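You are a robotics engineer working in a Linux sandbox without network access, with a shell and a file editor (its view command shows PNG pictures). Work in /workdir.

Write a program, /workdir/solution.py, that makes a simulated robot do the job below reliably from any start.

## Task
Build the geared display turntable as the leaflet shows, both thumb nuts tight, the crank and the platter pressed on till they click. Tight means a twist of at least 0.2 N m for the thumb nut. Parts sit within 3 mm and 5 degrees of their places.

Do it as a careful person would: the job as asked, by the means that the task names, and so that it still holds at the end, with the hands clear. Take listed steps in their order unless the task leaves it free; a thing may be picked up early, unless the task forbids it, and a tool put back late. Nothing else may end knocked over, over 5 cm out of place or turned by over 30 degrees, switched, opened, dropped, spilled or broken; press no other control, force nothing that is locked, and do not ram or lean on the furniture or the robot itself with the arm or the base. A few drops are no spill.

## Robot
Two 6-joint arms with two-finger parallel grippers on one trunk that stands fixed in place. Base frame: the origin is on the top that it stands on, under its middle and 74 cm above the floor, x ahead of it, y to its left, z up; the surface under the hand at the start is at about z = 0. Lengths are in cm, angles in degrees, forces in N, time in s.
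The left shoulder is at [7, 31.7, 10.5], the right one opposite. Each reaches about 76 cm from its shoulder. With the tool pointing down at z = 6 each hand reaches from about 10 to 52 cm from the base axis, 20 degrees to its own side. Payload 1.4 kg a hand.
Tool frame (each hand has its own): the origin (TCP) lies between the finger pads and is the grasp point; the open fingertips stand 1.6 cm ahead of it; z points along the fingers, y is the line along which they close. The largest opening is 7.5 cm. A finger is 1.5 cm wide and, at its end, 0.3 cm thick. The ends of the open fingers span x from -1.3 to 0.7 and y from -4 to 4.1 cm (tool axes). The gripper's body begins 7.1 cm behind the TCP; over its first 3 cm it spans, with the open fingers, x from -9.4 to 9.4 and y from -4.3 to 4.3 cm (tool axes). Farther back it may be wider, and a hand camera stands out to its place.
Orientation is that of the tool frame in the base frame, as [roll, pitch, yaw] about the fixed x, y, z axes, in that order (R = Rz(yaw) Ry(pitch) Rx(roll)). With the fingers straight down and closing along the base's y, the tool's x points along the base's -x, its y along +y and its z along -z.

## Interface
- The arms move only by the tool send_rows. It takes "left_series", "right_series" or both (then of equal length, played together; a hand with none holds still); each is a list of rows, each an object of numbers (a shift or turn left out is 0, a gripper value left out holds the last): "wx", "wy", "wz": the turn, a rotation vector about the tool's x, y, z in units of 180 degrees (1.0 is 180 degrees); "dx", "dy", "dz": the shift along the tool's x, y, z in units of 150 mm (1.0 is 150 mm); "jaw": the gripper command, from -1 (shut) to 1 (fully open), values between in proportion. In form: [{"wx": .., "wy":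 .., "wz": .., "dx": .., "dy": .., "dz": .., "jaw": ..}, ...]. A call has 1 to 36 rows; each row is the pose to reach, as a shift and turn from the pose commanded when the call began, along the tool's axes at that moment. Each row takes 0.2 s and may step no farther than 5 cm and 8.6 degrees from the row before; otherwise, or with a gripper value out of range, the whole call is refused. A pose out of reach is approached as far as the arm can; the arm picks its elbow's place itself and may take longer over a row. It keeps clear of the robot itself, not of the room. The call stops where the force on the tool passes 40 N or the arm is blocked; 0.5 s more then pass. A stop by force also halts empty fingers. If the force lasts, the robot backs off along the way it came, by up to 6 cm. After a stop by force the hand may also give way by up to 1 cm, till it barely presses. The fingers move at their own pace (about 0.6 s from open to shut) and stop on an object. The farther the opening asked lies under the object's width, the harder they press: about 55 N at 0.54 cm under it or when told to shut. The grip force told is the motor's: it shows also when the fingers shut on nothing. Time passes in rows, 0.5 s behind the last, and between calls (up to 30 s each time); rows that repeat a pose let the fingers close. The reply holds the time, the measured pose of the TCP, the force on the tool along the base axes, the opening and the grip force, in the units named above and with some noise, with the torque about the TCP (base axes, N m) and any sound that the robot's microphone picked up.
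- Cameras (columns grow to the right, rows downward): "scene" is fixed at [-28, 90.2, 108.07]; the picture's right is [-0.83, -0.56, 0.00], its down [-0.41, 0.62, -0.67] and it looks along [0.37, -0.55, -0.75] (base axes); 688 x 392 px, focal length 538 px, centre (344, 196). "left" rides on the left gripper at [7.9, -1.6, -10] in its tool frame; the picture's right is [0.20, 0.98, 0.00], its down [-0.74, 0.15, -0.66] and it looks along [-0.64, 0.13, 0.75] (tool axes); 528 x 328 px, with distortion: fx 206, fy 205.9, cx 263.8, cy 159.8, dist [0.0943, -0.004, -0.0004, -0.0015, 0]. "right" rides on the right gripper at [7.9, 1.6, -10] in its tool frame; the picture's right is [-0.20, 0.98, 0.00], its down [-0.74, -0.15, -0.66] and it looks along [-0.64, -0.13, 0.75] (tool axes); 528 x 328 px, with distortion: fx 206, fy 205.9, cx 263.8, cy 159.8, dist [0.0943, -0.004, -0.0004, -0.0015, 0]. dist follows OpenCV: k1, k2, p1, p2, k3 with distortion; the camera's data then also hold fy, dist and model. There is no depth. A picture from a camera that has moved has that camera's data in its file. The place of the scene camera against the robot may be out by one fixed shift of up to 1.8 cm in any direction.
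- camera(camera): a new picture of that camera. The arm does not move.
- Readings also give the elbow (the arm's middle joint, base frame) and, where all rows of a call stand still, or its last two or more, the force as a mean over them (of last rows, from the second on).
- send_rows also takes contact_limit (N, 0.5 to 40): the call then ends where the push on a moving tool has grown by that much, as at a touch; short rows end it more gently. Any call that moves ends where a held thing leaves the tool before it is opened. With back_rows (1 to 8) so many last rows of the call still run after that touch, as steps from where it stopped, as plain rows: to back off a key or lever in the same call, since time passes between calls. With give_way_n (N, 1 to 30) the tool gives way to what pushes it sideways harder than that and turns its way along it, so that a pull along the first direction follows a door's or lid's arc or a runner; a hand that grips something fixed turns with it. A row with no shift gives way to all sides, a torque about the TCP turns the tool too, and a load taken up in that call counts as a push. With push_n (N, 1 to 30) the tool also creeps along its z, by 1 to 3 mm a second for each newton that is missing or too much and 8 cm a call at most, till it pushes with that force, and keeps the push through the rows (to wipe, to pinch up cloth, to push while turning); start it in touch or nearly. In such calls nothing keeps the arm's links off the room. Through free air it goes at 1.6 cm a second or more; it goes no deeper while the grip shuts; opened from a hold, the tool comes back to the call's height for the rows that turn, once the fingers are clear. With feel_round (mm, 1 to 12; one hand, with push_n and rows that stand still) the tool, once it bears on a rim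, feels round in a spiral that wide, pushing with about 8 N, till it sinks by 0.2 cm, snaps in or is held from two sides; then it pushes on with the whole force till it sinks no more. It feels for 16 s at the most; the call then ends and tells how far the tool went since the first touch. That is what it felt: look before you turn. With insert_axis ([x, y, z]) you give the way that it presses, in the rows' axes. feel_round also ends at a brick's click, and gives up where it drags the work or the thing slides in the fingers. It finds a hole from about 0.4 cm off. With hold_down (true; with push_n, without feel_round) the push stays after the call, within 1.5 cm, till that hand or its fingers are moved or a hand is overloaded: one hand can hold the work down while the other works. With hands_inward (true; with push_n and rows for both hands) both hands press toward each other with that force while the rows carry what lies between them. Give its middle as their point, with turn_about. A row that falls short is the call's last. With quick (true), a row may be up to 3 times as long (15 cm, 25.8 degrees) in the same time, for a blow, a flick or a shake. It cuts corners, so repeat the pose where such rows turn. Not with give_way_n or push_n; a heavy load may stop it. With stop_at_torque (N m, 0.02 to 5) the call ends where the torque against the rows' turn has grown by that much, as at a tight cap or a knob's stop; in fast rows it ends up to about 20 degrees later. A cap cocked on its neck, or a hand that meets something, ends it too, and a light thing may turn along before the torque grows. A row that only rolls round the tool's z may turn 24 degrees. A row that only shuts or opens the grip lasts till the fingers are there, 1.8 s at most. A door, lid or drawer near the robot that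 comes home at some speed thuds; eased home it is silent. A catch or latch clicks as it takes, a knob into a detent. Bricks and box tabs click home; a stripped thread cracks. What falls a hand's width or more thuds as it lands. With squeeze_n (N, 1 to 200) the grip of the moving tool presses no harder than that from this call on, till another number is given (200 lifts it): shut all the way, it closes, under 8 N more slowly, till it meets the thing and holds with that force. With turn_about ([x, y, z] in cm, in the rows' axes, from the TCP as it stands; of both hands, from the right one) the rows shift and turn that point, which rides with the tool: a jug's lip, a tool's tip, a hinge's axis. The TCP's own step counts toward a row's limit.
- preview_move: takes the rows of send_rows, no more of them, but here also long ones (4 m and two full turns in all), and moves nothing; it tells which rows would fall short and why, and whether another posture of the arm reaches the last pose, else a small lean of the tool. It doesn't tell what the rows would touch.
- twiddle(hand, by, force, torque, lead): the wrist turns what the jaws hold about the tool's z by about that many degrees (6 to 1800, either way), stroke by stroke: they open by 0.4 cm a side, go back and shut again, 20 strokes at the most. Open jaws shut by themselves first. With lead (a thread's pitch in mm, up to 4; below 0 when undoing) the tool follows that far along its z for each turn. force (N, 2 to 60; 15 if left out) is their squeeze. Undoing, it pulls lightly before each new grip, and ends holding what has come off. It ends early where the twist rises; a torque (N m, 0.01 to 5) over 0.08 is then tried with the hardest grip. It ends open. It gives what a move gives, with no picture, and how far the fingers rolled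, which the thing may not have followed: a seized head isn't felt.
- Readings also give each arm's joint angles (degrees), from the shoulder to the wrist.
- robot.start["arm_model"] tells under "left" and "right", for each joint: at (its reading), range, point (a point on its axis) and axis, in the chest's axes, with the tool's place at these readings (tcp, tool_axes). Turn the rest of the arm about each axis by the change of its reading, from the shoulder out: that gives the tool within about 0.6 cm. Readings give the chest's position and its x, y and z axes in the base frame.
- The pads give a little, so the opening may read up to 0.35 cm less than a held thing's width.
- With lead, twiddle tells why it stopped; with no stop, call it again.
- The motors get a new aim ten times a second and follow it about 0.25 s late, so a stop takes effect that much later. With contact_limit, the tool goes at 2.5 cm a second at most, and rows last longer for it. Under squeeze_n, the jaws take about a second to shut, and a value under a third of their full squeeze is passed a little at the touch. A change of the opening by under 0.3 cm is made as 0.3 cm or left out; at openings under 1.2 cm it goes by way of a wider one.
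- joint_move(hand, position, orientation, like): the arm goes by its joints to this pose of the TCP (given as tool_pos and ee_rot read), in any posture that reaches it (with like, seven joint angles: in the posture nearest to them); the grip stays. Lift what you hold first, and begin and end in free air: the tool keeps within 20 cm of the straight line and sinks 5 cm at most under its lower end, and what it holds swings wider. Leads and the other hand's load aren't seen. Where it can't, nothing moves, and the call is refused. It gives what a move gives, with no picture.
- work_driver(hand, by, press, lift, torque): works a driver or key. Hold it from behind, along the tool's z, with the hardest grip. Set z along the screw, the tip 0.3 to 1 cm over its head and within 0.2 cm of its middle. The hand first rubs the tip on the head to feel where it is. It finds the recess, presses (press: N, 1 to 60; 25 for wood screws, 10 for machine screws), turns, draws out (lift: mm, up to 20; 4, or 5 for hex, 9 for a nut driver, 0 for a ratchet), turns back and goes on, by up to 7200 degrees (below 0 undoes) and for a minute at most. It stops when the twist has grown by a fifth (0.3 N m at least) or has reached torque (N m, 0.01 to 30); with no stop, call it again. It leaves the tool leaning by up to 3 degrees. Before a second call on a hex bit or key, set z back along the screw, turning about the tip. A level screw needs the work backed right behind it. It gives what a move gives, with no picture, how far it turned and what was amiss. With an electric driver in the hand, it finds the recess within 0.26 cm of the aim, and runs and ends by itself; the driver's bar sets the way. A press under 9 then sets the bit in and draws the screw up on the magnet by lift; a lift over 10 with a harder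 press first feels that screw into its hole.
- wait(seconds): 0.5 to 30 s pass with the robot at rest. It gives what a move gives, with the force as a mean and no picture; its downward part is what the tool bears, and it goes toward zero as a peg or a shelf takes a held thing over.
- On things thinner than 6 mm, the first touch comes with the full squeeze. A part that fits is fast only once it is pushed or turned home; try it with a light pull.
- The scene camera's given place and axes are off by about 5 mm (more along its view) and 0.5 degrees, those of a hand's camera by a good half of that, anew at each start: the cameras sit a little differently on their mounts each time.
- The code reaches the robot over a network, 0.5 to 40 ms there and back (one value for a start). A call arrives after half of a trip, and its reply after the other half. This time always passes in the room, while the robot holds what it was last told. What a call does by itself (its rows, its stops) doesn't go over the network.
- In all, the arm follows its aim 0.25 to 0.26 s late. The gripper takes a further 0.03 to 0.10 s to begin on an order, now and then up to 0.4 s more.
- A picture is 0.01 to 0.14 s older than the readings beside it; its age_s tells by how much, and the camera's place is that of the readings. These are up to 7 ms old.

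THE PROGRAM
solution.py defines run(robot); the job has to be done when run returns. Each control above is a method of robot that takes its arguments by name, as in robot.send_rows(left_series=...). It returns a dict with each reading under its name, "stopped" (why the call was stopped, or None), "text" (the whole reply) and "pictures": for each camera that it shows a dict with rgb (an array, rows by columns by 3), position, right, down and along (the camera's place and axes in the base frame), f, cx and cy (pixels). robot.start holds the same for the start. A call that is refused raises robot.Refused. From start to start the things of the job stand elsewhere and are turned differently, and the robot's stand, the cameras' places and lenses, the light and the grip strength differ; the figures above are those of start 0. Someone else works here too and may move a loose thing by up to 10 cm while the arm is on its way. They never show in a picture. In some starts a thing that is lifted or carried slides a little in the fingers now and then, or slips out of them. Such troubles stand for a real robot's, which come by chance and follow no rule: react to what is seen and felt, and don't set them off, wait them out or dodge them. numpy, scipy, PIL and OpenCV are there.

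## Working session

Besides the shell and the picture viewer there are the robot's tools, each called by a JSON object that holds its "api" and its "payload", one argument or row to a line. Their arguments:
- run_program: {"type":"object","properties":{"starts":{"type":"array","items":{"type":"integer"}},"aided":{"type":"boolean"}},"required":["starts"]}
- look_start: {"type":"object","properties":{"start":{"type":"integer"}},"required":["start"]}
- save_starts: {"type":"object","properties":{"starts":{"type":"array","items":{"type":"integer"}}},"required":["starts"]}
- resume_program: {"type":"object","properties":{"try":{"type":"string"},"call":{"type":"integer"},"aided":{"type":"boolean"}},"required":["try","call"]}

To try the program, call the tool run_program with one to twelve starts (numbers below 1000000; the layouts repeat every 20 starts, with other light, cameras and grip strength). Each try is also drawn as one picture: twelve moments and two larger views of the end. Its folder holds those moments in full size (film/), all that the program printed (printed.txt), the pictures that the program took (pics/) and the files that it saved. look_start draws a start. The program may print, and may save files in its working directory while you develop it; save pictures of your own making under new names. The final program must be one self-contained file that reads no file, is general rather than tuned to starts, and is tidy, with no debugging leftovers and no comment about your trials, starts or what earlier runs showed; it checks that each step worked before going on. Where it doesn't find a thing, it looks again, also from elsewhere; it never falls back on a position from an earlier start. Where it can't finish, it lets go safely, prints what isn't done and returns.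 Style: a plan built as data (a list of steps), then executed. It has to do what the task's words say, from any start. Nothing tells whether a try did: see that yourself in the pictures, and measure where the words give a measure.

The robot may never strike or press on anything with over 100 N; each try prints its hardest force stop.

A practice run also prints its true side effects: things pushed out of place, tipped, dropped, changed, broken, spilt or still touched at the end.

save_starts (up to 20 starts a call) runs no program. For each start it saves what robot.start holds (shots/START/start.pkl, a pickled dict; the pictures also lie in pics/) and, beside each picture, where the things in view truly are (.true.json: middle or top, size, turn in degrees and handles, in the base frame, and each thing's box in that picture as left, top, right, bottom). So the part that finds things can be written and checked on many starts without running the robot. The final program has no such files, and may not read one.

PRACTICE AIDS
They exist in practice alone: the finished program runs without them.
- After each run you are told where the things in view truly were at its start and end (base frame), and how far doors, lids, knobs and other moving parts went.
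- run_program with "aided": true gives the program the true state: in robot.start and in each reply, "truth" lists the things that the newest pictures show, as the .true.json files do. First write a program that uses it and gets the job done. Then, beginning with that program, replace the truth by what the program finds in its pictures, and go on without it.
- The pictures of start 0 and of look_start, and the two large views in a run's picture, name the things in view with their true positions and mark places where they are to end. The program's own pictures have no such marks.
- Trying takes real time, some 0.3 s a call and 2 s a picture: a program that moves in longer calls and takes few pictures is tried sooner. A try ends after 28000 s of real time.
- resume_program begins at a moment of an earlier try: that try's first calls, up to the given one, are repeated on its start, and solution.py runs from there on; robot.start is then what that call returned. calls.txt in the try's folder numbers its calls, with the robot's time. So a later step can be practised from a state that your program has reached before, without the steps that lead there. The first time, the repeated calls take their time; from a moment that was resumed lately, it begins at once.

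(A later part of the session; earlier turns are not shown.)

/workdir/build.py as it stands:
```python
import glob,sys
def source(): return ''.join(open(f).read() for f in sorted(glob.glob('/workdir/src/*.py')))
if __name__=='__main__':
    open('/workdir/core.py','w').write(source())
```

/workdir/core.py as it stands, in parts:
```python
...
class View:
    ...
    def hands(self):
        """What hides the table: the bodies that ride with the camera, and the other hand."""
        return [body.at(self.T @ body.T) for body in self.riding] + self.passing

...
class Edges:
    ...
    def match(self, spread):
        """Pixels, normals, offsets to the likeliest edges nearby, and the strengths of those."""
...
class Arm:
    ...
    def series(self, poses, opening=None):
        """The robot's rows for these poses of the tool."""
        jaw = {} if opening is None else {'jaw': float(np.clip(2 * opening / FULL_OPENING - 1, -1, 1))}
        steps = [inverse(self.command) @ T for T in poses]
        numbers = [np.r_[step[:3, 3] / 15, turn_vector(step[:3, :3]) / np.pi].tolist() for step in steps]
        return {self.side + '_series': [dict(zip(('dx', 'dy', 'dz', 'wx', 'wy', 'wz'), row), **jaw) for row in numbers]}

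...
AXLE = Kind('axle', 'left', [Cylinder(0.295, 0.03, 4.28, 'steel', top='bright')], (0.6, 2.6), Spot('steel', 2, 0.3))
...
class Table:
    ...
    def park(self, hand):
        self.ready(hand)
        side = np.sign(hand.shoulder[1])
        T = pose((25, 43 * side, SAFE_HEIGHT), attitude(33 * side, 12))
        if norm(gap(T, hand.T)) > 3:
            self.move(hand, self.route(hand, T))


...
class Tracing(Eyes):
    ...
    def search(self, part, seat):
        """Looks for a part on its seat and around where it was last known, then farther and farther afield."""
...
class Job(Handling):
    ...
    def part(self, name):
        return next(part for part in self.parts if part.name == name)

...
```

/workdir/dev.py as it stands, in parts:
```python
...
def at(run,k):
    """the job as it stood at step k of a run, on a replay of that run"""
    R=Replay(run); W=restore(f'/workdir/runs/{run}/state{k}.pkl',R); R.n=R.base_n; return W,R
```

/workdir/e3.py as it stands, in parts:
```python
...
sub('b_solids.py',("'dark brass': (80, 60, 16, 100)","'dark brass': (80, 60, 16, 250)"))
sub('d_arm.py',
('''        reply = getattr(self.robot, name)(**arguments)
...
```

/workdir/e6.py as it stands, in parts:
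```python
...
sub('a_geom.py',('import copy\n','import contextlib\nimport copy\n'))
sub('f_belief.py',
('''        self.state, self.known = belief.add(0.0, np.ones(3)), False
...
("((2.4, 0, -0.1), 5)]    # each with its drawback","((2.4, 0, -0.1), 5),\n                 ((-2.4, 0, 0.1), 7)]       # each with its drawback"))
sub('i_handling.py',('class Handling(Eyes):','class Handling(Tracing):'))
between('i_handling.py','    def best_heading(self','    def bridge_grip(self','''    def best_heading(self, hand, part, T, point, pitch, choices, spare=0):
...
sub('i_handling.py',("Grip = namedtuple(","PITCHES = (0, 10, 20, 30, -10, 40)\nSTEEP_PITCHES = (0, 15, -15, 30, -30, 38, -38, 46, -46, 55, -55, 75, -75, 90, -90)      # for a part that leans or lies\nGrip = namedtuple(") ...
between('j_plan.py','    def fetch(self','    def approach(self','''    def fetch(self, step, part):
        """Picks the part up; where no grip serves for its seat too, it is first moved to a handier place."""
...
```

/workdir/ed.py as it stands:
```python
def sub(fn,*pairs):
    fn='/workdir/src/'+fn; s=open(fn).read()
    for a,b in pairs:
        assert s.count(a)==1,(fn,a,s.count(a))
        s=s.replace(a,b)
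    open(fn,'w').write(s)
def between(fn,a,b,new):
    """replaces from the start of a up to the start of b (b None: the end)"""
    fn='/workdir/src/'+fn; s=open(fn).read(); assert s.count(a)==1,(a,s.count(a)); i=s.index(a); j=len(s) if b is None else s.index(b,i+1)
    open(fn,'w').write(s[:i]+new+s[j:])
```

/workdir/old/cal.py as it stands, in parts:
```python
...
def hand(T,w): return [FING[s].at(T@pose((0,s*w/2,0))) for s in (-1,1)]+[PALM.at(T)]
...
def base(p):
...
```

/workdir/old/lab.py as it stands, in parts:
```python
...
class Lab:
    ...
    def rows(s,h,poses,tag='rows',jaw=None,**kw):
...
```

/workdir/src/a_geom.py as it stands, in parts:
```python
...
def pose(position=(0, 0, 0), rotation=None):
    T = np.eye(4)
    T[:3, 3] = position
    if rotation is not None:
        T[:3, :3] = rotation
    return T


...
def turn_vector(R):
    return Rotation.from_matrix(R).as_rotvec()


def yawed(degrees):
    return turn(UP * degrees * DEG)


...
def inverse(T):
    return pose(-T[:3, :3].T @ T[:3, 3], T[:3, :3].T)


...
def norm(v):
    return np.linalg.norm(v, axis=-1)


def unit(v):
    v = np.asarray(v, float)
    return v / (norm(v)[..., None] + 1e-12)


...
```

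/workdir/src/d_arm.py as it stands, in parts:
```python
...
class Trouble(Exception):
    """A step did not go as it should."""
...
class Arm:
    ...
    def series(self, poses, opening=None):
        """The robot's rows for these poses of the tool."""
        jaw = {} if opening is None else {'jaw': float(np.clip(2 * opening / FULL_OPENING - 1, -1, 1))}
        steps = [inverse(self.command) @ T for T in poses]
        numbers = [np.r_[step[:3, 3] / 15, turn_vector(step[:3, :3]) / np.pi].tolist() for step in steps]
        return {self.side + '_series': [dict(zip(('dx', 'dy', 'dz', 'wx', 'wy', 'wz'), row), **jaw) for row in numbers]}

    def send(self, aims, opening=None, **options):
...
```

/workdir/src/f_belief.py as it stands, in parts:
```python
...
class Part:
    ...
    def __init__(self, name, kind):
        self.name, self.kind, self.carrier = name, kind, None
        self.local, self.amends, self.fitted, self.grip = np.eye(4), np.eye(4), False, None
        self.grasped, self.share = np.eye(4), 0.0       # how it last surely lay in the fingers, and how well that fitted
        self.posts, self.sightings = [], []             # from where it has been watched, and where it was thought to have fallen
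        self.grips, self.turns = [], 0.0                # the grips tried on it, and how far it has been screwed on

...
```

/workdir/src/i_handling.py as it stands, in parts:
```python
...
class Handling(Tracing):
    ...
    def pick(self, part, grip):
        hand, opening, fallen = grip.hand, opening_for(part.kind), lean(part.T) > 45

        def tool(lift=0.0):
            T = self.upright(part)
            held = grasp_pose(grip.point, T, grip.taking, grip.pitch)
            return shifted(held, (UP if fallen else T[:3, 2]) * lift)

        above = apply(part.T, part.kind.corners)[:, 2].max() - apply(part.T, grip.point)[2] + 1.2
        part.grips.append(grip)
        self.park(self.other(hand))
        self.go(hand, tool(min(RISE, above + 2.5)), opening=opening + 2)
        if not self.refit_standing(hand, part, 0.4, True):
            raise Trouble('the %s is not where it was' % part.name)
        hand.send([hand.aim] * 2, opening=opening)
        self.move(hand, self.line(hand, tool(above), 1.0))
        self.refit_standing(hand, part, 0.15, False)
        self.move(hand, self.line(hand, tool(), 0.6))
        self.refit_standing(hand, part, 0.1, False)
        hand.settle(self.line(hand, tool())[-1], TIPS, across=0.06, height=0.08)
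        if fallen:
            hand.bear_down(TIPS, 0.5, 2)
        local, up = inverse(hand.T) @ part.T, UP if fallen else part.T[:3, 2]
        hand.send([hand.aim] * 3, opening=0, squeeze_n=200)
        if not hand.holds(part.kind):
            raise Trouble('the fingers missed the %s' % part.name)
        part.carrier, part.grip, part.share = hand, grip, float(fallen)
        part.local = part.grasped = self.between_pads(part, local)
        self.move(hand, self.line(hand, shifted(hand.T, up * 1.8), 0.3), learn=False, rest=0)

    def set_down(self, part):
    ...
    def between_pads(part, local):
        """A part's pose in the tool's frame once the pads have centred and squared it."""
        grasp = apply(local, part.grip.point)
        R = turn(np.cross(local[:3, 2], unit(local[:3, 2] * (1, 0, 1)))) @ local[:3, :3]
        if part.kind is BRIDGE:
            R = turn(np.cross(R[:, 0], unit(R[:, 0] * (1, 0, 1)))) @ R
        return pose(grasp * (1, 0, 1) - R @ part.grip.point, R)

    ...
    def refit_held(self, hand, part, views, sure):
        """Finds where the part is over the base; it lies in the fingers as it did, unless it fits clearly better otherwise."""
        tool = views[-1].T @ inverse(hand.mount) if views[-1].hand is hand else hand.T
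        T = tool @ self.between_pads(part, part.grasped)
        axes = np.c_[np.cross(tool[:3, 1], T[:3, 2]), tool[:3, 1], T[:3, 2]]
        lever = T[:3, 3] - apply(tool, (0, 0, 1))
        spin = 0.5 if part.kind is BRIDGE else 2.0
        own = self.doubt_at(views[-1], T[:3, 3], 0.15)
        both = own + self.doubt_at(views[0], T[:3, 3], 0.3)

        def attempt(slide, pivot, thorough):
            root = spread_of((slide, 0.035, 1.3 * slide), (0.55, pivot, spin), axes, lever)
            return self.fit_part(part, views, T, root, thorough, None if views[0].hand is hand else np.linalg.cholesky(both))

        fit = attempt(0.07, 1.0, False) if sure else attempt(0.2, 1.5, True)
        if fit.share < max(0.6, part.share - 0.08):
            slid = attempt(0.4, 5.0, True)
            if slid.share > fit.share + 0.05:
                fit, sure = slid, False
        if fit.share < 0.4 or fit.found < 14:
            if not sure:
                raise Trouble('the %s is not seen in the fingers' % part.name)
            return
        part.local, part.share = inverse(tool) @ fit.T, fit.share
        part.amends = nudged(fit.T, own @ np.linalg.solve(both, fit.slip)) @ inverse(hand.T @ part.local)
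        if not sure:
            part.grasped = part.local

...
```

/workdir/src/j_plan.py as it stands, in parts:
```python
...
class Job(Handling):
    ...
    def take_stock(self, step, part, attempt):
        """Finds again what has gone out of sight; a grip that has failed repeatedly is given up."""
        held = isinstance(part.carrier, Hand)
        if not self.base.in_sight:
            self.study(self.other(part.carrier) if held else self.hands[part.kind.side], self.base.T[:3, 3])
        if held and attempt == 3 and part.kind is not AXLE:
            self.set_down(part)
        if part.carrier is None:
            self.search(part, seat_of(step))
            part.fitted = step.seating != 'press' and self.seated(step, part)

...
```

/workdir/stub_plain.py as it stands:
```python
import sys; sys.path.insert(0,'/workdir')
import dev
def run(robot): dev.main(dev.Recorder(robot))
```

```bash
cd /workdir && ls runs | sed 's/_.*//' | uniq -c | tr '\n' ' '; du -sh runs; df -h . | tail -1; cat > t60.py <<'E'
import glob,re,ast,numpy as np
tot={}
for f in sorted(glob.glob('runs/0[23]*/log.txt')):
    step=None; prev=None
    for line in open(f):
        if line.startswith('STEP'): step=' '.join(line.split()[2:-3]); prev=None
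        if line.startswith('  post'): prev=None
        m=re.match(r'\s+held (\d+) (\d) ([\d.]+) (\[.*?\]) ([\d.]+) err (\[.*?\]) tilt ([\d.]+) (\[.*?\]) ?(\*?)',line)
        if m:
            cur=dict(n=m[1],share=float(m[3]),pos=eval(m[4]),lean=float(m[5]),err=eval(m[6]),tilt=float(m[7]),local=eval(m[8]))
            kind=step.split()[-1] if step else '?'
            tot.setdefault(kind,[0,0]); tot[kind][0]+=1
            if m[9] and prev and prev['local']!=cur['local']:
                tot[kind][1]+=1
                if kind=='axle': print(f[5:-8],step,cur['n'],prev['share'],cur['share'],'z',cur['pos'][2],'err',prev['err'],cur['err'],'lean',cur['lean'],cur['tilt'],'d',np.round(np.subtract(cur['local'],prev['local']),2))
            prev=cur
print(tot)
E
python t60.py
```

```text
      1 002       1 003       1 004       2 005       1 006       1 007       7 008       1 009       1 010       4 011       1 012       1 013       1 014       1 015       1 016       1 017       1 018       1 019       1 020       1 021       1 022       1 023       1 024       1 025       9 026      11 027       6 028       7 029      11 030       1 031       1 032       1 033       4 034       1 035       8 036      10 037       1 038 16G	runs
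/dev/vda        252G   19G   63G  23% /
026_start40 red axle 92 0.57 0.63 z 2.39 err [-0.1, -0.0, -0.27] [-0.1, -0.05, -0.47] lean 2.22 1.0 d [ 0.13 -0.05  0.24]
026_start40 red axle 99 0.63 0.63 z 1.99 err [-0.1, -0.05, -0.47] [0.07, -0.08, -0.37] lean 0.63 1.0 d [-0.15  0.01 -0.06]
026_start40 red axle 103 0.63 0.56 z 0.92 err [0.07, -0.08, -0.37] [0.29, -0.09, -0.44] lean 0.61 1.0 d [-0.28  0.02  0.03]
026_start42 blue axle 177 0.71 0.77 z 3.62 err [0.03, -0.02, -0.37] [-0.02, -0.07, 0.06] lean 2.26 2.0 d [-0.07  0.   -0.39]
026_start45 red axle 84 0.81 0.8 z 2.53 err [0.03, -0.08, 0.15] [-0.07, 0.06, -0.03] lean 0.99 0.0 d [-0.04  0.    0.1 ]
026_start45 red axle 107 0.67 0.63 z 0.61 err [0.01, 0.02, 0.07] [0.06, -0.05, -0.35] lean 0.92 1.0 d [ 0.07 -0.01  0.31]
027_start49 yellow axle 136 0.62 0.62 z 1.06 err [-0.08, 0.02, 0.18] [0.06, 0.12, 0.19] lean 6.25 0.0 d [ 0.41 -0.01  0.03]
027_start50 yellow axle 130 0.62 0.65 z 2.44 err [0.03, -0.03, 0.28] [-0.13, 0.14, 0.08] lean 0.93 1.0 d [ 0.28 -0.01  0.16]
027_start50 yellow axle 136 0.65 0.66 z 2.1 err [-0.13, 0.14, 0.08] [-0.04, 0.12, -0.47] lean 2.67 2.0 d [0.08 0.01 0.46]
027_start50 yellow axle 145 0.53 0.67 z 0.95 err [-0.09, 0.11, -0.42] [0.04, -0.14, -0.51] lean 0.19 4.0 d [-0.26 -0.    0.13]
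027_start50 blue axle 173 0.7 0.64 z 2.82 err [-0.02, -0.08, 0.16] [-0.15, 0.07, -0.05] lean 5.32 2.0 d [ 0.08 -0.02  0.25]
027_start52 yellow axle 142 0.83 0.64 z 0.97 err [-0.1, 0.1, 0.09] [-0.01, -0.04, 0.01] lean 0.46 2.0 d [-0.04 -0.01  0.05]
027_start55 red axle 182 0.69 0.68 z 1.28 err [-0.02, -0.06, 0.02] [-0.01, 0.01, -0.28] lean 0.24 2.0 d [0.05 0.02 0.33]
029_start64 blue axle 228 0.63 0.63 z 2.98 err [-0.04, -0.07, 0.18] [0.04, 0.0, -0.08] lean 2.43 3.0 d [ 0.02 -0.01  0.27]
029_start66 yellow axle 176 0.79 0.81 z 1.34 err [-0.03, -0.1, 0.07] [-0.01, -0.02, 0.08] lean 2.49 2.0 d [-0.14  0.02 -0.19]
034_start75 red axle 95 0.61 0.65 z 2.25 err [0.03, 0.03, 0.19] [0.01, 0.14, -0.31] lean 0.14 1.0 d [ 0.16 -0.01  0.42]
034_start75 red axle 113 0.63 0.7 z 0.79 err [0.0, 0.11, -0.34] [0.0, -0.11, -0.47] lean 1.17 2.0 d [-0.25 -0.03  0.2 ]
034_start95 yellow axle 163 0.81 0.83 z 2.31 err [-0.03, -0.05, 0.17] [0.02, -0.11, -0.25] lean 2.52 0.0 d [ 0.11 -0.01  0.26]
034_start95 yellow axle 169 0.83 0.79 z 2.83 err [0.02, -0.11, -0.25] [0.0, -0.06, 0.17] lean 0.82 3.0 d [-0.06  0.01 -0.34]
034_start95 blue axle 240 0.57 0.58 z 1.03 err [-0.02, -0.07, -0.01] [-0.01, -0.12, -0.03] lean 1.95 2.0 d [-0.03  0.    0.1 ]
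036_start137 red axle 82 0.71 0.67 z 3.17 err [-0.07, 0.08, 0.03] [-0.01, 0.04, 0.21] lean 0.63 2.0 d [ 0.02  0.   -0.2 ]
036_start137 yellow axle 195 0.6 0.65 z 3.31 err [0.01, 0.09, -0.14] [-0.05, 0.04, 0.15] lean 3.57 3.0 d [-0.05  0.01 -0.2 ]
038_start145 yellow axle 143 0.55 0.66 z 2.37 err [0.03, 0.01, 0.18] [0.05, -0.16, -0.09] lean 1.25 0.0 d [ 0.19 -0.01  0.24]
038_start145 blue axle 220 0.56 0.52 z 1.15 err [-0.04, 0.04, 0.12] [-0.02, 0.04, 0.19] lean 1.31 1.0 d [ 0.03 -0.01 -0.15]
{'axle': [659, 24], 'gear': [555, 2], 'spacer': [360, 0], 'bridge': [704, 9], 'nut': [304, 2], 'crank': [130, 5], 'platter': [116, 0], '?': [2, 0]}
```

```bash
cd /workdir && sed -n '1,70p' runs/036_start137/log.txt | cut -c1-150; grep -h "TROUBLE" runs/02[6-9]*/log.txt runs/03*/log.txt | sed 's/[0-9]\+//g' | sort | uniq -c | sort -rn | head -40
```

```text
surveyed 54 []
STEP 0 red axle 54 281 61
    leeway 56 0.25 [-1.94, -13.9, 134.32, 57.23, 90.47, -1.33]
    leeway 57 0.25 [1.42, -14.18, 134.53, 57.31, 90.47, -12.97]
    leeway 58 1.5 [-5.31, -14.18, 134.53, 57.31, 90.47, 10.3]
    leeway 59 1.5 [4.69, -15.04, 135.16, 57.54, 90.47, -24.7]
    leeway 60 1.5 [-8.57, -15.02, 135.15, 57.54, 90.47, 22.03]
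  grip 2 ('left', [0.0, 0.0, 2.6], 0, 31.56, -43.45)
   stands 62 True [21.48, 30.44, 0.78] 0.28 err [-0.81, -0.06, -0.08]
   stands 65 True [21.46, 30.37, 0.79] 0.5 err [-0.82, -0.14, -0.07]
   stands 67 True [21.48, 30.38, 0.83] 0.71 err [-0.8, -0.11, -0.03]
  pick 60 71 0.47
  post 75 True [15.85, -7.26, 10.63]
   held 77 2 0.71 [-4.49, -0.17, 4.5] 0.65 err [-0.07, 0.08, 0.03] tilt 1.0 [0.08, 0.0, 4.04] *
   held 82 2 0.67 [-4.26, 0.08, 3.17] 0.63 err [-0.01, 0.04, 0.21] tilt 2.0 [0.1, 0.0, 3.84] *
   held 97 2 0.58 [-4.5, 0.19, 2.67] 0.63 err [-0.02, 0.1, 0.21] tilt 2.0 [0.1, -0.0, 3.84] 
   held 100 2 0.62 [-4.44, 0.11, 2.68] 0.43 err [0.01, 0.13, 0.22] tilt 2.0 [0.12, 0.0, 3.85] 
   held 106 2 0.51 [-4.5, 0.0, 1.69] 0.94 err [-0.02, 0.07, 0.13] tilt 0.0 [0.1, 0.0, 3.85] 
  enter 80 106 [-4.5, 0.0, 1.69] 0.94 err [-0.02, 0.07, 0.13] tilt 0.0
  refit_held 112 112 TROUBLE the red axle is not seen in the fingers
  lower 106 112 TROUBLE the red axle is not seen in the fingers
  post 122 True [33.8, -9.21, 9.26]
   held 124 2 0.61 [-4.52, -0.14, 4.8] 2.18 err [-0.02, -0.04, 0.34] tilt 1.0 [0.19, -0.01, 3.75] *
   held 130 2 0.66 [-4.5, 0.28, 3.02] 1.48 err [0.0, 0.06, 0.26] tilt 3.0 [0.16, -0.0, 3.76] 
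   held 137 2 0.69 [-4.47, 0.0, 2.63] 0.5 err [-0.02, 0.02, 0.17] tilt 2.0 [0.18, -0.01, 3.77] 
   held 145 2 0.67 [-4.48, 0.18, 2.61] 0.79 err [0.02, 0.0, 0.25] tilt 2.0 [0.17, -0.02, 3.77] 
   held 148 2 0.68 [-4.46, 0.1, 2.6] 0.63 err [-0.01, 0.12, 0.14] tilt 2.0 [0.17, -0.01, 3.77] 
   held 153 2 0.68 [-4.53, -0.06, 1.84] 0.71 err [-0.06, -0.01, 0.28] tilt 1.0 [0.17, -0.0, 3.75] 
  enter 128 153 [-4.53, -0.06, 1.84] 0.71 err [-0.06, -0.01, 0.28] tilt 1.0
   held 159 2 0.53 [-4.53, -0.06, 1.16] 0.38 err [-0.06, -0.02, 0.3] tilt 1.0 [0.18, 0.0, 3.75] 
  lower 153 159 [-4.53, -0.06, 1.16] 0.38 err [-0.06, -0.02, 0.3] tilt 1.0
  let_go 159 164 [-4.55, -0.06, 1.53] 0.47 err [-0.09, -0.05, 0.57] tilt 0.0
STEP 1 yellow axle 164 495 99
    leeway 166 0.75 [12.67, -13.04, 133.58, 57.31, 90.46, -0.27]
    leeway 167 0.5 [15.97, -13.33, 133.8, 57.38, 90.46, -11.96]
    leeway 168 1.5 [9.36, -13.32, 133.79, 57.38, 90.46, 11.43]
  grip 2 ('left', [0.0, 0.0, 2.6], 0, 2.49, -49.18)
   stands 171 True [21.43, 26.47, 0.79] 0.07 err [-0.86, -0.03, -0.07]
   stands 174 True [21.42, 26.45, 0.79] 0.19 err [-0.88, -0.04, -0.07]
   stands 176 True [21.41, 26.44, 0.79] 0.43 err [-0.89, -0.04, -0.07]
  pick 168 184 0.47
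  post 188 True [25.82, -17.0, 8.65]
   held 190 2 0.60 [-0.45, -0.17, 4.12] 0.64 err [0.01, 0.09, -0.14] tilt 1.0 [0.07, -0.0, 4.25] *
   held 195 2 0.65 [-0.29, 0.16, 3.31] 3.57 err [-0.05, 0.04, 0.15] tilt 3.0 [0.02, 0.01, 4.05] *
   held 205 2 0.75 [-0.46, 0.08, 2.59] 0.54 err [-0.04, -0.02, 0.13] tilt 0.0 [0.01, 0.0, 4.05] 
   held 210 2 0.69 [-0.51, -0.01, 1.65] 0.99 err [0.01, 0.06, 0.09] tilt 1.0 [0.01, 0.0, 4.06] 
  enter 193 210 [-0.51, -0.01, 1.65] 0.99 err [0.01, 0.06, 0.09] tilt 1.0
   held 215 2 0.51 [-0.5, -0.03, 1.02] 0.43 err [0.01, 0.03, 0.06] tilt 1.0 [0.02, 0.0, 4.06] 
  lower 210 215 [-0.5, -0.03, 1.02] 0.43 err [0.01, 0.03, 0.06] tilt 1.0
  let_go 215 220 [-0.5, -0.04, 1.11] 0.54 err [-0.01, 0.01, 0.15] tilt 0.0
STEP 2 blue axle 220 604 120
    leeway 222 1.5 [26.04, -9.94, 131.11, 56.74, 90.47, -0.43]
  grip 2 ('left', [0.0, 0.0, 2.6], 0, -25.98, -54.55)
   stands 225 True [21.36, 22.41, 0.79] 0.18 err [-0.93, -0.09, -0.07]
   stands 228 True [21.37, 22.39, 0.76] 0.43 err [-0.93, -0.1, -0.1]
   stands 230 True [21.38, 22.36, 0.74] 0.8 err [-0.91, -0.11, -0.12]
  pick 222 233 0.47
  post 237 True [15.43, -17.35, 8.78]
   held 239 2 0.77 [3.29, -0.47, 4.33] 0.35 err [0.01, 0.15, 0.07] tilt 1.0 [0.16, 0.01, 4.17] *
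   held 243 2 0.86 [3.69, 0.08, 3.26] 1.37 err [-0.01, 0.13, 0.2] tilt 1.0 [0.16, 0.03, 4.15] 
   held 252 2 0.79 [3.47, 0.08, 2.6] 0.22 err [0.02, 0.12, 0.14] tilt 0.0 [0.16, 0.02, 4.14] 
   held 255 2 0.78 [3.48, 0.08, 2.58] 0.19 err [0.03, 0.13, 0.12] tilt 0.0 [0.17, 0.01, 4.15] 
   held 258 2 0.76 [3.52, 0.07, 2.57] 0.16 err [-0.02, 0.08, 0.11] tilt 0.0 [0.17, 0.02, 4.15] 
   held 264 2 0.61 [3.5, -0.0, 1.45] 1.26 err [-0.01, 0.06, 0.09] tilt 1.0 [0.17, 0.01, 4.17] 
  enter 241 264 [3.5, -0.0, 1.45] 1.26 err [-0.01, 0.06, 0.09] tilt 1.0
   held 269 2 0.54 [3.53, -0.01, 0.98] 1.7 err [0.02, 0.07, 0.02] tilt 2.0 [0.16, 0.0, 4.17] 
  lower 264 269 [3.53, -0.01, 0.98] 1.7 err [0.02, 0.07, 0.02] tilt 2.0
  let_go 269 274 [3.48, -0.03, 1.07] 0.47 err [0.03, 0.04, 0.11] tilt 0.0
STEP 3 yellow gear 274 714 146
  grip 2 ('left', [0.0, 0.0, 0.9], 0, -0.26, -34.34)
      7   study   TROUBLE the left hand was stopped: out of reach
      7   search   TROUBLE the left hand was stopped: out of reach
      4   screw   TROUBLE the first thumb nut is stuck above its seat
      4   refit_held   TROUBLE the red axle is not seen in the fingers
      3   screw   TROUBLE the right hand was stopped: stopped in row  (right hand): the held thing left the tool; the commanded pose is now the measured one
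      3   refit_held   TROUBLE the yellow axle is not seen in the fingers
      3   pick   TROUBLE the second spacer is not where it was
      3   pick   TROUBLE the left hand cannot reach there
      3   pick   TROUBLE the fingers missed the yellow axle
      3   enter   TROUBLE the red axle is not seen in the fingers
      2   pick   TROUBLE the crank is not where it was
      2   lower   TROUBLE the yellow axle is not seen in the fingers
      1   study   TROUBLE the base was not found
      1   search   TROUBLE the base was not found
      1   screw   TROUBLE the left hand was stopped: stopped in row  (left hand): the held thing left the tool; the commanded pose is now the measured one
      1   pick   TROUBLE the second thumb nut is not where it was
      1   pick   TROUBLE the red axle is not where it was
      1   pick   TROUBLE the platter is not where it was
      1   pick   TROUBLE the left hand was stopped: stopped in row  (left hand): the held thing left the tool; the commanded pose is now the measured one
      1   pick   TROUBLE the blue gear is not where it was
      1   lower   TROUBLE the red axle is not seen in the fingers
      1   lower   TROUBLE the red axle does not go down
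      1   lower   TROUBLE the bridge does not go down
      1   enter   TROUBLE the yellow axle is not seen in the fingers
      1   enter   TROUBLE the first thumb nut does not go on
```

```bash
cd /workdir && cat > t61.py <<'E'
import glob,re,ast,numpy as np
first={}
for f in sorted(glob.glob('runs/0[23]*/log.txt')):
    step=None; prev=None
    for line in open(f):
        if line.startswith('STEP'): step=' '.join(line.split()[2:-3]); prev=None; fresh=False
        if line.startswith('  pick'): fresh=True
        if line.startswith('  grip'): grip=line.strip()
        if line.startswith('  post'): prev=None
        m=re.match(r'\s+held (\d+) (\d) ([\d.]+) (\[.*?\]) ([\d.]+) err (\[.*?\]) tilt ([\d.]+) (\[.*?\]) ?(\*?)',line)
        if m and step:
            cur=dict(n=m[1],share=float(m[3]),pos=eval(m[4]),lean=float(m[5]),err=eval(m[6]),tilt=float(m[7]),local=eval(m[8]))
            kind=step if 'gear' in step else step.split()[-1]
            if fresh:
                fresh=False; p=re.search(r'\], (-?\d+),',grip)
                first.setdefault((kind,p and p[1]),[]).append((f[5:-8],cur))
            if m[9] and prev and prev['local']!=cur['local'] and kind!='axle':
                print(f[5:-8],step,cur['n'],prev['share'],cur['share'],'z',cur['pos'][2],'err',prev['err'],cur['err'],'lean',cur['lean'],cur['tilt'],'d',np.round(np.subtract(cur['local'],prev['local']),2))
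            prev=cur
for k,L in sorted(first.items(),key=str):
    if len(L)<8 or k[0]=='bridge': continue
    A=np.array([c['local'] for _,c in L]); m=np.median(A,0); print(k,len(L),m,np.round(1.48*np.median(abs(A-m),0),2))
    for r,c in L:
        if abs(c['local']-m).max()>0.27 or c['tilt']>3: print('     ',r,c)
E
python t61.py | cut -c1-190
```

```text
026_start42 crank 908 0.51 0.57 z 6.49 err [0.0, 0.03, 0.14] [0.01, 0.02, 0.16] lean 0.45 2.0 d [ 0.02  0.03 -0.02]
026_start46 crank 1109 0.65 0.64 z 5.45 err [-0.0, -0.07, 0.15] [0.08, -0.04, 0.13] lean 0.83 2.0 d [-0.01 -0.03  0.  ]
027_start50 yellow gear 256 0.57 0.66 z 2.32 err [-0.05, 0.08, 0.14] [-0.0, 0.01, 0.12] lean 0.71 1.0 d [ 0.01  0.   -0.02]
027_start52 crank 928 0.59 0.61 z 6.46 err [0.1, 0.06, 0.02] [-0.18, -0.22, 0.03] lean 0.3 3.0 d [ 0.31 -0.01  0.08]
034_start75 first thumb nut 676 0.58 0.67 z 5.38 err [-0.02, -0.03, 0.14] [-0.13, -0.14, 0.18] lean 4.36 0.0 d [ 0.14  0.01 -0.09]
036_start103 bridge 774 0.86 0.89 z 4.22 err [0.04, 0.03, 0.08] [0.02, 0.03, 0.07] lean 1.79 2.0 d [ 0.01  0.01 -0.25]
036_start103 bridge 856 0.82 0.85 z 4.2 err [0.03, -0.0, 0.15] [0.03, -0.02, 0.05] lean 1.91 2.0 d [ 0.    0.   -0.17]
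036_start103 first thumb nut 917 0.82 0.77 z 5.2 err [0.0, -0.06, 0.05] [0.06, 0.05, 0.0] lean 0.63 0.0 d [-0.12  0.    0.13]
036_start109 bridge 966 0.8 0.76 z 4.28 err [0.06, -0.03, 0.12] [0.01, 0.01, 0.13] lean 2.49 2.0 d [0.01 0.03 0.38]
036_start109 crank 1380 0.57 0.69 z 6.46 err [-0.07, -0.09, 0.2] [-0.11, -0.12, 0.23] lean 0.42 4.0 d [ 0.03  0.   -0.03]
036_start111 bridge 821 0.89 0.87 z 4.23 err [-0.02, 0.06, 0.1] [0.01, 0.07, 0.09] lean 3.01 3.0 d [-0.01  0.01  0.08]
036_start111 bridge 1232 0.83 0.84 z 4.2 err [0.01, 0.04, 0.11] [0.08, 0.02, 0.05] lean 1.51 1.0 d [0.03 0.   0.13]
036_start112 red gear 318 0.55 0.64 z 6.28 err [-0.05, 0.15, 0.18] [-0.07, 0.13, 0.16] lean 3.66 0.0 d [-0.04 -0.02 -0.06]
036_start114 bridge 650 0.79 0.8 z 4.7 err [-0.09, 0.07, 0.17] [0.07, 0.02, 0.55] lean 2.65 2.0 d [-0.27  0.02 -0.2 ]
036_start116 bridge 713 0.71 0.81 z 4.24 err [0.2, 0.09, 0.73] [0.07, 0.02, 0.09] lean 1.48 1.0 d [0.   0.03 0.12]
036_start117 bridge 614 0.86 0.73 z 4.47 err [0.01, 0.04, 0.13] [-0.29, 0.03, 0.32] lean 3.67 3.0 d [ 0.08 -0.03 -0.19]
036_start117 crank 1379 0.7 0.68 z 5.56 err [0.05, 0.01, 0.27] [0.11, 0.0, 0.24] lean 0.47 1.0 d [ 0.   -0.01 -0.02]
036_start137 bridge 954 0.71 0.69 z 4.46 err [-0.07, 0.12, 0.15] [-0.1, 0.07, 0.32] lean 3.52 5.0 d [ 0.01 -0.01 -0.22]
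('axle', '0') 95 [0.07 0.01 4.16] [0.09 0.01 0.07]
      026_start42 {'n': '172', 'share': 0.71, 'pos': [3.66, -0.13, 3.89], 'lean': 0.34, 'err': [0.03, -0.02, -0.37], 'tilt': 0.0, 'local': [0.17, 0.01, 4.46]}
      036_start109 {'n': '196', 'share': 0.81, 'pos': [3.37, -0.09, 3.86], 'lean': 0.58, 'err': [-0.06, -0.03, -0.0], 'tilt': 2.0, 'local': [-0.04, 0.01, 4.48]}
('blue gear', '0') 29 [0.11 0.03 4.59] [0.06 0.01 0.06]
      027_start54 {'n': '370', 'share': 0.81, 'pos': [3.44, -0.09, 6.95], 'lean': 0.56, 'err': [-0.04, -0.08, 0.14], 'tilt': 1.0, 'local': [0.13, 0.02, 4.92]}
      036_start114 {'n': '390', 'share': 0.84, 'pos': [3.45, 0.1, 6.43], 'lean': 0.9, 'err': [-0.06, -0.04, 0.12], 'tilt': 1.0, 'local': [0.01, 0.0, 5.48]}
('crank', '0') 12 [ 0.165 -0.025  1.83 ] [0.07 0.01 0.07]
      034_start95 {'n': '1072', 'share': 0.71, 'pos': [-4.26, 0.01, 7.98], 'lean': 1.45, 'err': [-0.01, -0.05, 0.06], 'tilt': 4.0, 'local': [0.19, -0.05, 1.88]}
      036_start109 {'n': '1369', 'share': 0.6, 'pos': [-4.69, -0.03, 8.05], 'lean': 0.45, 'err': [-0.06, -0.15, 0.22], 'tilt': 4.0, 'local': [0.2, -0.03, 1.78]}
('crank', '10') 9 [ 0.19 -0.03  1.93] [0.1  0.01 0.06]
('nut', '0') 31 [ 0.15 -0.01  2.  ] [0.06 0.01 0.06]
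('nut', '20') 8 [ 0.31 -0.01  2.15] [0.04 0.   0.04]
('platter', '0') 10 [ 0.09  -0.025  3.5  ] [0.02 0.02 0.04]
      036_start103 {'n': '1328', 'share': 0.68, 'pos': [3.57, -0.15, 9.27], 'lean': 0.84, 'err': [0.07, 0.08, 0.07], 'tilt': 4.0, 'local': [0.15, -0.04, 3.48]}
('platter', '10') 10 [ 0.45 -0.01  3.55] [0.03 0.01 0.11]
('red gear', '0') 28 [0.1  0.01 3.51] [0.07 0.01 0.07]
      036_start109 {'n': '308', 'share': 0.72, 'pos': [-4.69, -0.02, 7.13], 'lean': 0.75, 'err': [-0.01, 0.08, 0.21], 'tilt': 1.0, 'local': [-0.04, 0.02, 3.79]}
('spacer', '0') 57 [0.14 0.01 2.87] [0.06 0.01 0.09]
      026_start43 {'n': '444', 'share': 0.68, 'pos': [8.69, -0.01, 7.56], 'lean': 4.62, 'err': [-0.02, -0.06, 0.2], 'tilt': 10.0, 'local': [0.3, 0.02, 2.8]}
('yellow gear', '0') 28 [0.045 0.01  2.57 ] [0.05 0.01 0.03]
```

```bash
cd /workdir && cat > solution.py <<'E'
def run(robot):
    def t(name,rows):
        try: print(name,robot.preview_move(left_series=rows)['text'][:200].replace('\n',' | '))
        except robot.Refused as e: print(name,'REFUSED',e)
    way=[dict(wz=-a) for a in (0.25,0.5,0.75,0.99)]
    t('flip',way+[dict(wz=a) for a in (-0.99,0.99,-0.99,-0.99)*5])
    t('unwrapped',way+[dict(wz=a) for a in (-0.99,-1.01,-0.99,-0.99)*5])
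    t('long',[dict(dz=-a) for a in (0,1,0,1)*8])
    t('turns',[dict(wz=a) for a in (0.5,0)*8])
E
```

```text
(no output)
```

{"api": "run_program", "payload": {
  "starts": [140],
  "aided": true
}}

```text
start 140: the program ran to its end; ended at 0 s after 4 calls; force stops 0; side effects: none; picture: runs/039_start140/film.png
truly, at the start (base frame, cm): turntable base middle [21.4, 14.0, 2.8], turned -41.0 degrees; axle middle [22.1, 39.8, 3.0], turned -85.0 degrees; axle middle [22.5, 35.8, 3.0], turned -85.0 degrees; axle middle [22.8, 31.8, 3.0], turned -85.0 degrees; small gear middle [31.8, 46.8, 2.4], turned -85.0 degrees; double gear middle [32.3, 40.2, 1.4], turned -85.0 degrees; tall gear middle [33.0, 32.7, 3.0], turned -85.0 degrees; spacer middle [20.5, 42.3, 1.8], turned -108.0 degrees; spacer middle [25.7, 42.5, 1.8], turned -96.0 degrees; bridge middle [21.8, -14.6, 1.7], turned -94.0 degrees; thumb nut middle [26.4, -16.5, 1.2], turned 171.0 degrees; thumb nut middle [27.8, -11.7, 1.2], turned -94.0 degrees; hand crank middle [29.7, -4.8, 1.9], turned 113.0 degrees; platter middle [32.8, -20.5, 2.3], turned -94.0 degrees; platter tray middle [29.0, -15.1, 0.7], turned -94.0 degrees; gear tray middle [28.4, 39.3, 1.0], turned -85.0 degrees
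truly, at the end (base frame, cm): turntable base middle [21.4, 14.0, 2.8], turned -41.0 degrees; axle middle [22.1, 39.8, 3.0], turned -85.0 degrees; axle middle [22.5, 35.8, 3.0], turned -85.0 degrees; axle middle [22.8, 31.8, 3.0], turned -85.0 degrees; small gear middle [31.8, 46.8, 2.4], turned -85.0 degrees; double gear middle [32.3, 40.2, 1.4], turned -85.0 degrees; tall gear middle [33.0, 32.7, 3.0], turned -85.0 degrees; spacer middle [20.5, 42.3, 1.8], turned -108.0 degrees; spacer middle [25.7, 42.5, 1.8], turned -96.0 degrees; bridge middle [21.8, -14.6, 1.7], turned -94.0 degrees; thumb nut middle [26.4, -16.5, 1.2], turned 171.0 degrees; thumb nut middle [27.8, -11.7, 1.2], turned -94.0 degrees; hand crank middle [29.7, -4.8, 1.9], turned 113.0 degrees; platter middle [32.8, -20.5, 2.3], turned -94.0 degrees; platter tray middle [29.0, -15.1, 0.7], turned -94.0 degrees; gear tray middle [28.4, 39.3, 1.0], turned -85.0 degrees
flip REFUSED row 15 goes too far
unwrapped every row is in reach
long REFUSED row 28 goes too far
turns left hand would fall short: row 1, 2, 3, 4, 5, 6, 7, 8, 9, 10, 11, 12, 13, 14, 15, 16 (row 1: joint 6 at its end (1 is at the shoulder); short by 0.2 cm and 31.0 degrees; another posture of the arm re
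```

```bash
cd /workdir && cat > solution.py <<'E'
import numpy as np
def run(robot):
    def t(name,rows):
        try: r=robot.send_rows(right_series=rows); print(name,r['stopped'],r['right_joint angles'],r['clock'])
        except robot.Refused as e: print(name,'REFUSED',e)
    t('pre',[dict(wz=a/180) for a in np.linspace(0,100,16)[1:]])
    t('unwrapped',[dict(wz=-a/180) for a in np.linspace(0,210,31)[1:]])
    t('flip',[dict(wz=((a+180)%360-180)/180) for a in np.linspace(0,210,31)[1:]])
E
```

```text
(no output)
```

{"api": "run_program", "payload": {
  "starts": [0],
  "aided": true
}}

```text
start 0: the program ran to its end; ended at 17 s after 3 calls; force stops 0; side effects: none; picture: runs/040_start0/film.png
truly, at the start (base frame, cm): turntable base middle [21.4, 14.0, 2.8], turned -41.0 degrees; axle middle [22.1, 39.8, 3.0], turned -85.0 degrees; small gear middle [31.8, 46.8, 2.4], turned -85.0 degrees; double gear middle [32.3, 40.2, 1.4], turned -85.0 degrees; tall gear middle [33.0, 32.7, 3.0], turned -85.0 degrees; spacer middle [20.5, 42.3, 1.8], turned -108.0 degrees; spacer middle [25.7, 42.5, 1.8], turned -96.0 degrees; bridge middle [21.8, -14.6, 1.7], turned -94.0 degrees; thumb nut middle [26.4, -16.5, 1.2], turned 171.0 degrees; thumb nut middle [27.8, -11.7, 1.2], turned -94.0 degrees; hand crank middle [29.7, -4.8, 1.9], turned 113.0 degrees; platter middle [32.8, -20.5, 2.3], turned -94.0 degrees; platter tray middle [29.0, -15.1, 0.7], turned -94.0 degrees; gear tray middle [28.4, 39.3, 1.0], turned -85.0 degrees
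truly, at the end (base frame, cm): turntable base middle [21.4, 14.0, 2.8], turned -41.0 degrees; axle middle [22.1, 39.8, 3.0], turned -85.0 degrees; small gear middle [31.8, 46.8, 2.4], turned -85.0 degrees; double gear middle [32.3, 40.2, 1.4], turned -85.0 degrees; tall gear middle [33.0, 32.7, 3.0], turned -85.0 degrees; spacer middle [20.5, 42.3, 1.8], turned -108.0 degrees; spacer middle [25.7, 42.5, 1.8], turned -96.0 degrees; bridge middle [21.8, -14.6, 1.7], turned -94.0 degrees; thumb nut middle [26.4, -16.5, 1.2], turned 171.0 degrees; thumb nut middle [27.8, -11.7, 1.2], turned -94.0 degrees; hand crank middle [29.7, -4.8, 1.9], turned 113.0 degrees; platter middle [32.8, -20.5, 2.3], turned -94.0 degrees; platter tray middle [29.0, -15.1, 0.7], turned -94.0 degrees; gear tray middle [28.4, 39.3, 1.0], turned -85.0 degrees
pre None [-6.6, 14.6, 0.0, 88.8, 78.1, 89.5, 90.9] 3.5
unwrapped None [7.7, 13.6, 0.0, 89.6, 78.3, 89.4, -98.8] 10.1
flip None [-6.4, 14.9, 0.0, 88.5, 78.2, 89.5, 90.8] 16.6
```

```bash
cd /workdir && python - <<'E'
from ed import sub
sub('d_arm.py',("""        steps = [inverse(self.command) @ T for T in poses]
        numbers = [np.r_[step[:3, 3] / 15, turn_vector(step[:3, :3]) / np.pi].tolist() for step in steps]
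        return {self.side + '_series': [dict(zip(('dx', 'dy', 'dz', 'wx', 'wy', 'wz'), row), **jaw) for row in numbers]}
""","""        rows, before = [], np.zeros(3)
        for step in (inverse(self.command) @ T for T in poses):
            roll = turn_vector(step[:3, :3]) / np.pi
            before = min(roll, roll - 2 * unit(roll), key=lambda way: norm(way - before))      # goes on past half a turn
            rows.append(dict(zip(('dx', 'dy', 'dz', 'wx', 'wy', 'wz'), np.r_[step[:3, 3] / 15, before].tolist()), **jaw))
        return {self.side + '_series': rows}
"""))
sub('f_belief.py',("""        self.posts, self.sightings""","""        self.picked = None                              # how it lay there at first, if that is surer than pictures are
        self.posts, self.sightings"""))
sub('i_handling.py',("""        part.local = part.grasped = self.between_pads(part, local)
""","""        part.local = part.grasped = self.between_pads(part, local)
        part.picked = part.local if part.kind is AXLE and not fallen else None     # its faint edges fit in many places
"""),
("""        tool = views[-1].T @ inverse(hand.mount) if views[-1].hand is hand else hand.T
""","""        tool, wary = views[-1].T @ inverse(hand.mount) if views[-1].hand is hand else hand.T, part.picked is not None
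        if wary and not sure:
            part.local = part.grasped = part.picked
"""),
("""        if fit.share < max(0.6, part.share - 0.08):
            slid = attempt(0.4, 5.0, True)
            if slid.share > fit.share + 0.05:
                fit, sure = slid, False
        if fit.share < 0.4 or fit.found < 14:
            if not sure:
                raise Trouble('the %s is not seen in the fingers' % part.name)
            return
""","""        if fit.share < max(0.6, part.share - 0.08) and not (wary and sure):
            slid = attempt(0.4, 5.0, True)
            if slid.share > fit.share + (0.15 if wary else 0.05):
                fit, sure = slid, False
        if fit.share < 0.4 or fit.found < 14:
            if not (sure or wary):
                raise Trouble('the %s is not seen in the fingers' % part.name)
            part.amends = tool @ inverse(hand.T)
            return
"""))
E
python build.py; python - <<'E'
import glob,re,cv2,numpy as np
fs=sorted(glob.glob('/workdir/runs/037_start140/pics/*.png'),key=lambda f:int(f.split('/')[-1].split('_')[0]))
print([f.split('/')[-1][:-4] for f in fs[24:50]])
ims=[cv2.imread(f) for f in fs[27:39]]
cv2.imwrite('/workdir/v/m140.png',np.vstack([np.hstack(ims[k:k+3]) for k in range(0,12,3)]))
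E
```

```text
['066_right', '069_right', '071_right', '079_left', '082_left', '084_left', '104_left', '107_left', '109_left', '154_left', '157_left', '159_left', '166_left', '169_right', '170_left', '175_right', '176_left', '181_right', '182_left', '185_right', '186_left', '188_right', '189_left', '196_right', '197_left', '200_right']
```

View /workdir/v/m140.png

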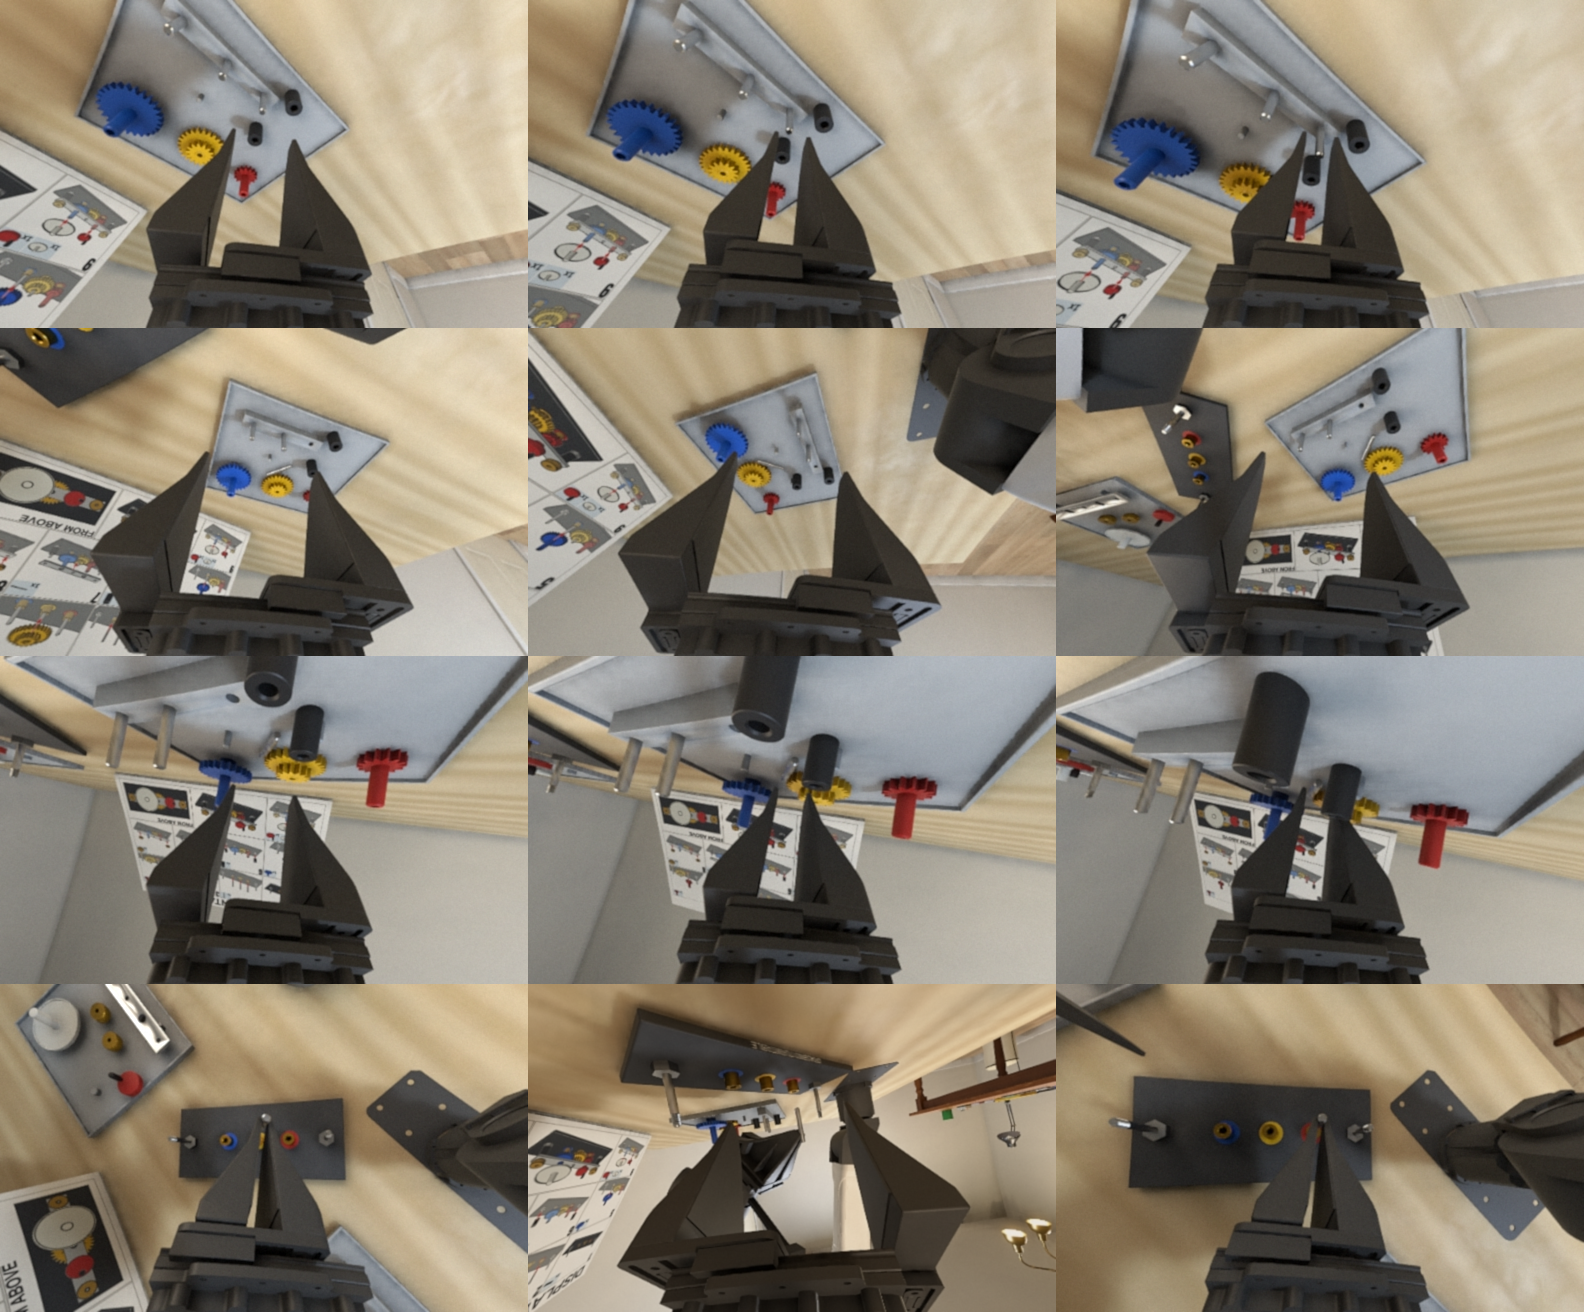

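```bash
cd /workdir && python - <<'E'
from ed import sub
sub('i_handling.py',("""            part.amends = tool @ inverse(hand.T)
            return
""","""            return
"""))
sub('j_plan.py',("""        held = isinstance(part.carrier, Hand)
        if not self.base.in_sight:
""","""        held = isinstance(part.carrier, Hand)
        for hand in self.hands.values():
            if attempt > 1 and hand is not part.carrier:
                self.park(hand)
        if not self.base.in_sight:
"""))
E
python build.py; cp stub_plain.py solution.py; python - <<'E'
import dev,core
W,R=dev.at('038_start145',1)
import numpy as np
h=W.hands['left']
rows=h.series([h.command@core.pose(rotation=core.yawed(a)) for a in (0,60,120,179,181,179,240,179,10,-170,-185)])['left_series']
print([round(r['wz'],2) for r in rows])
E
```

```text
[0.0, 0.33, 0.67, 0.99, 1.01, 0.99, 1.33, 0.99, 0.06, 1.06, 0.97]
```

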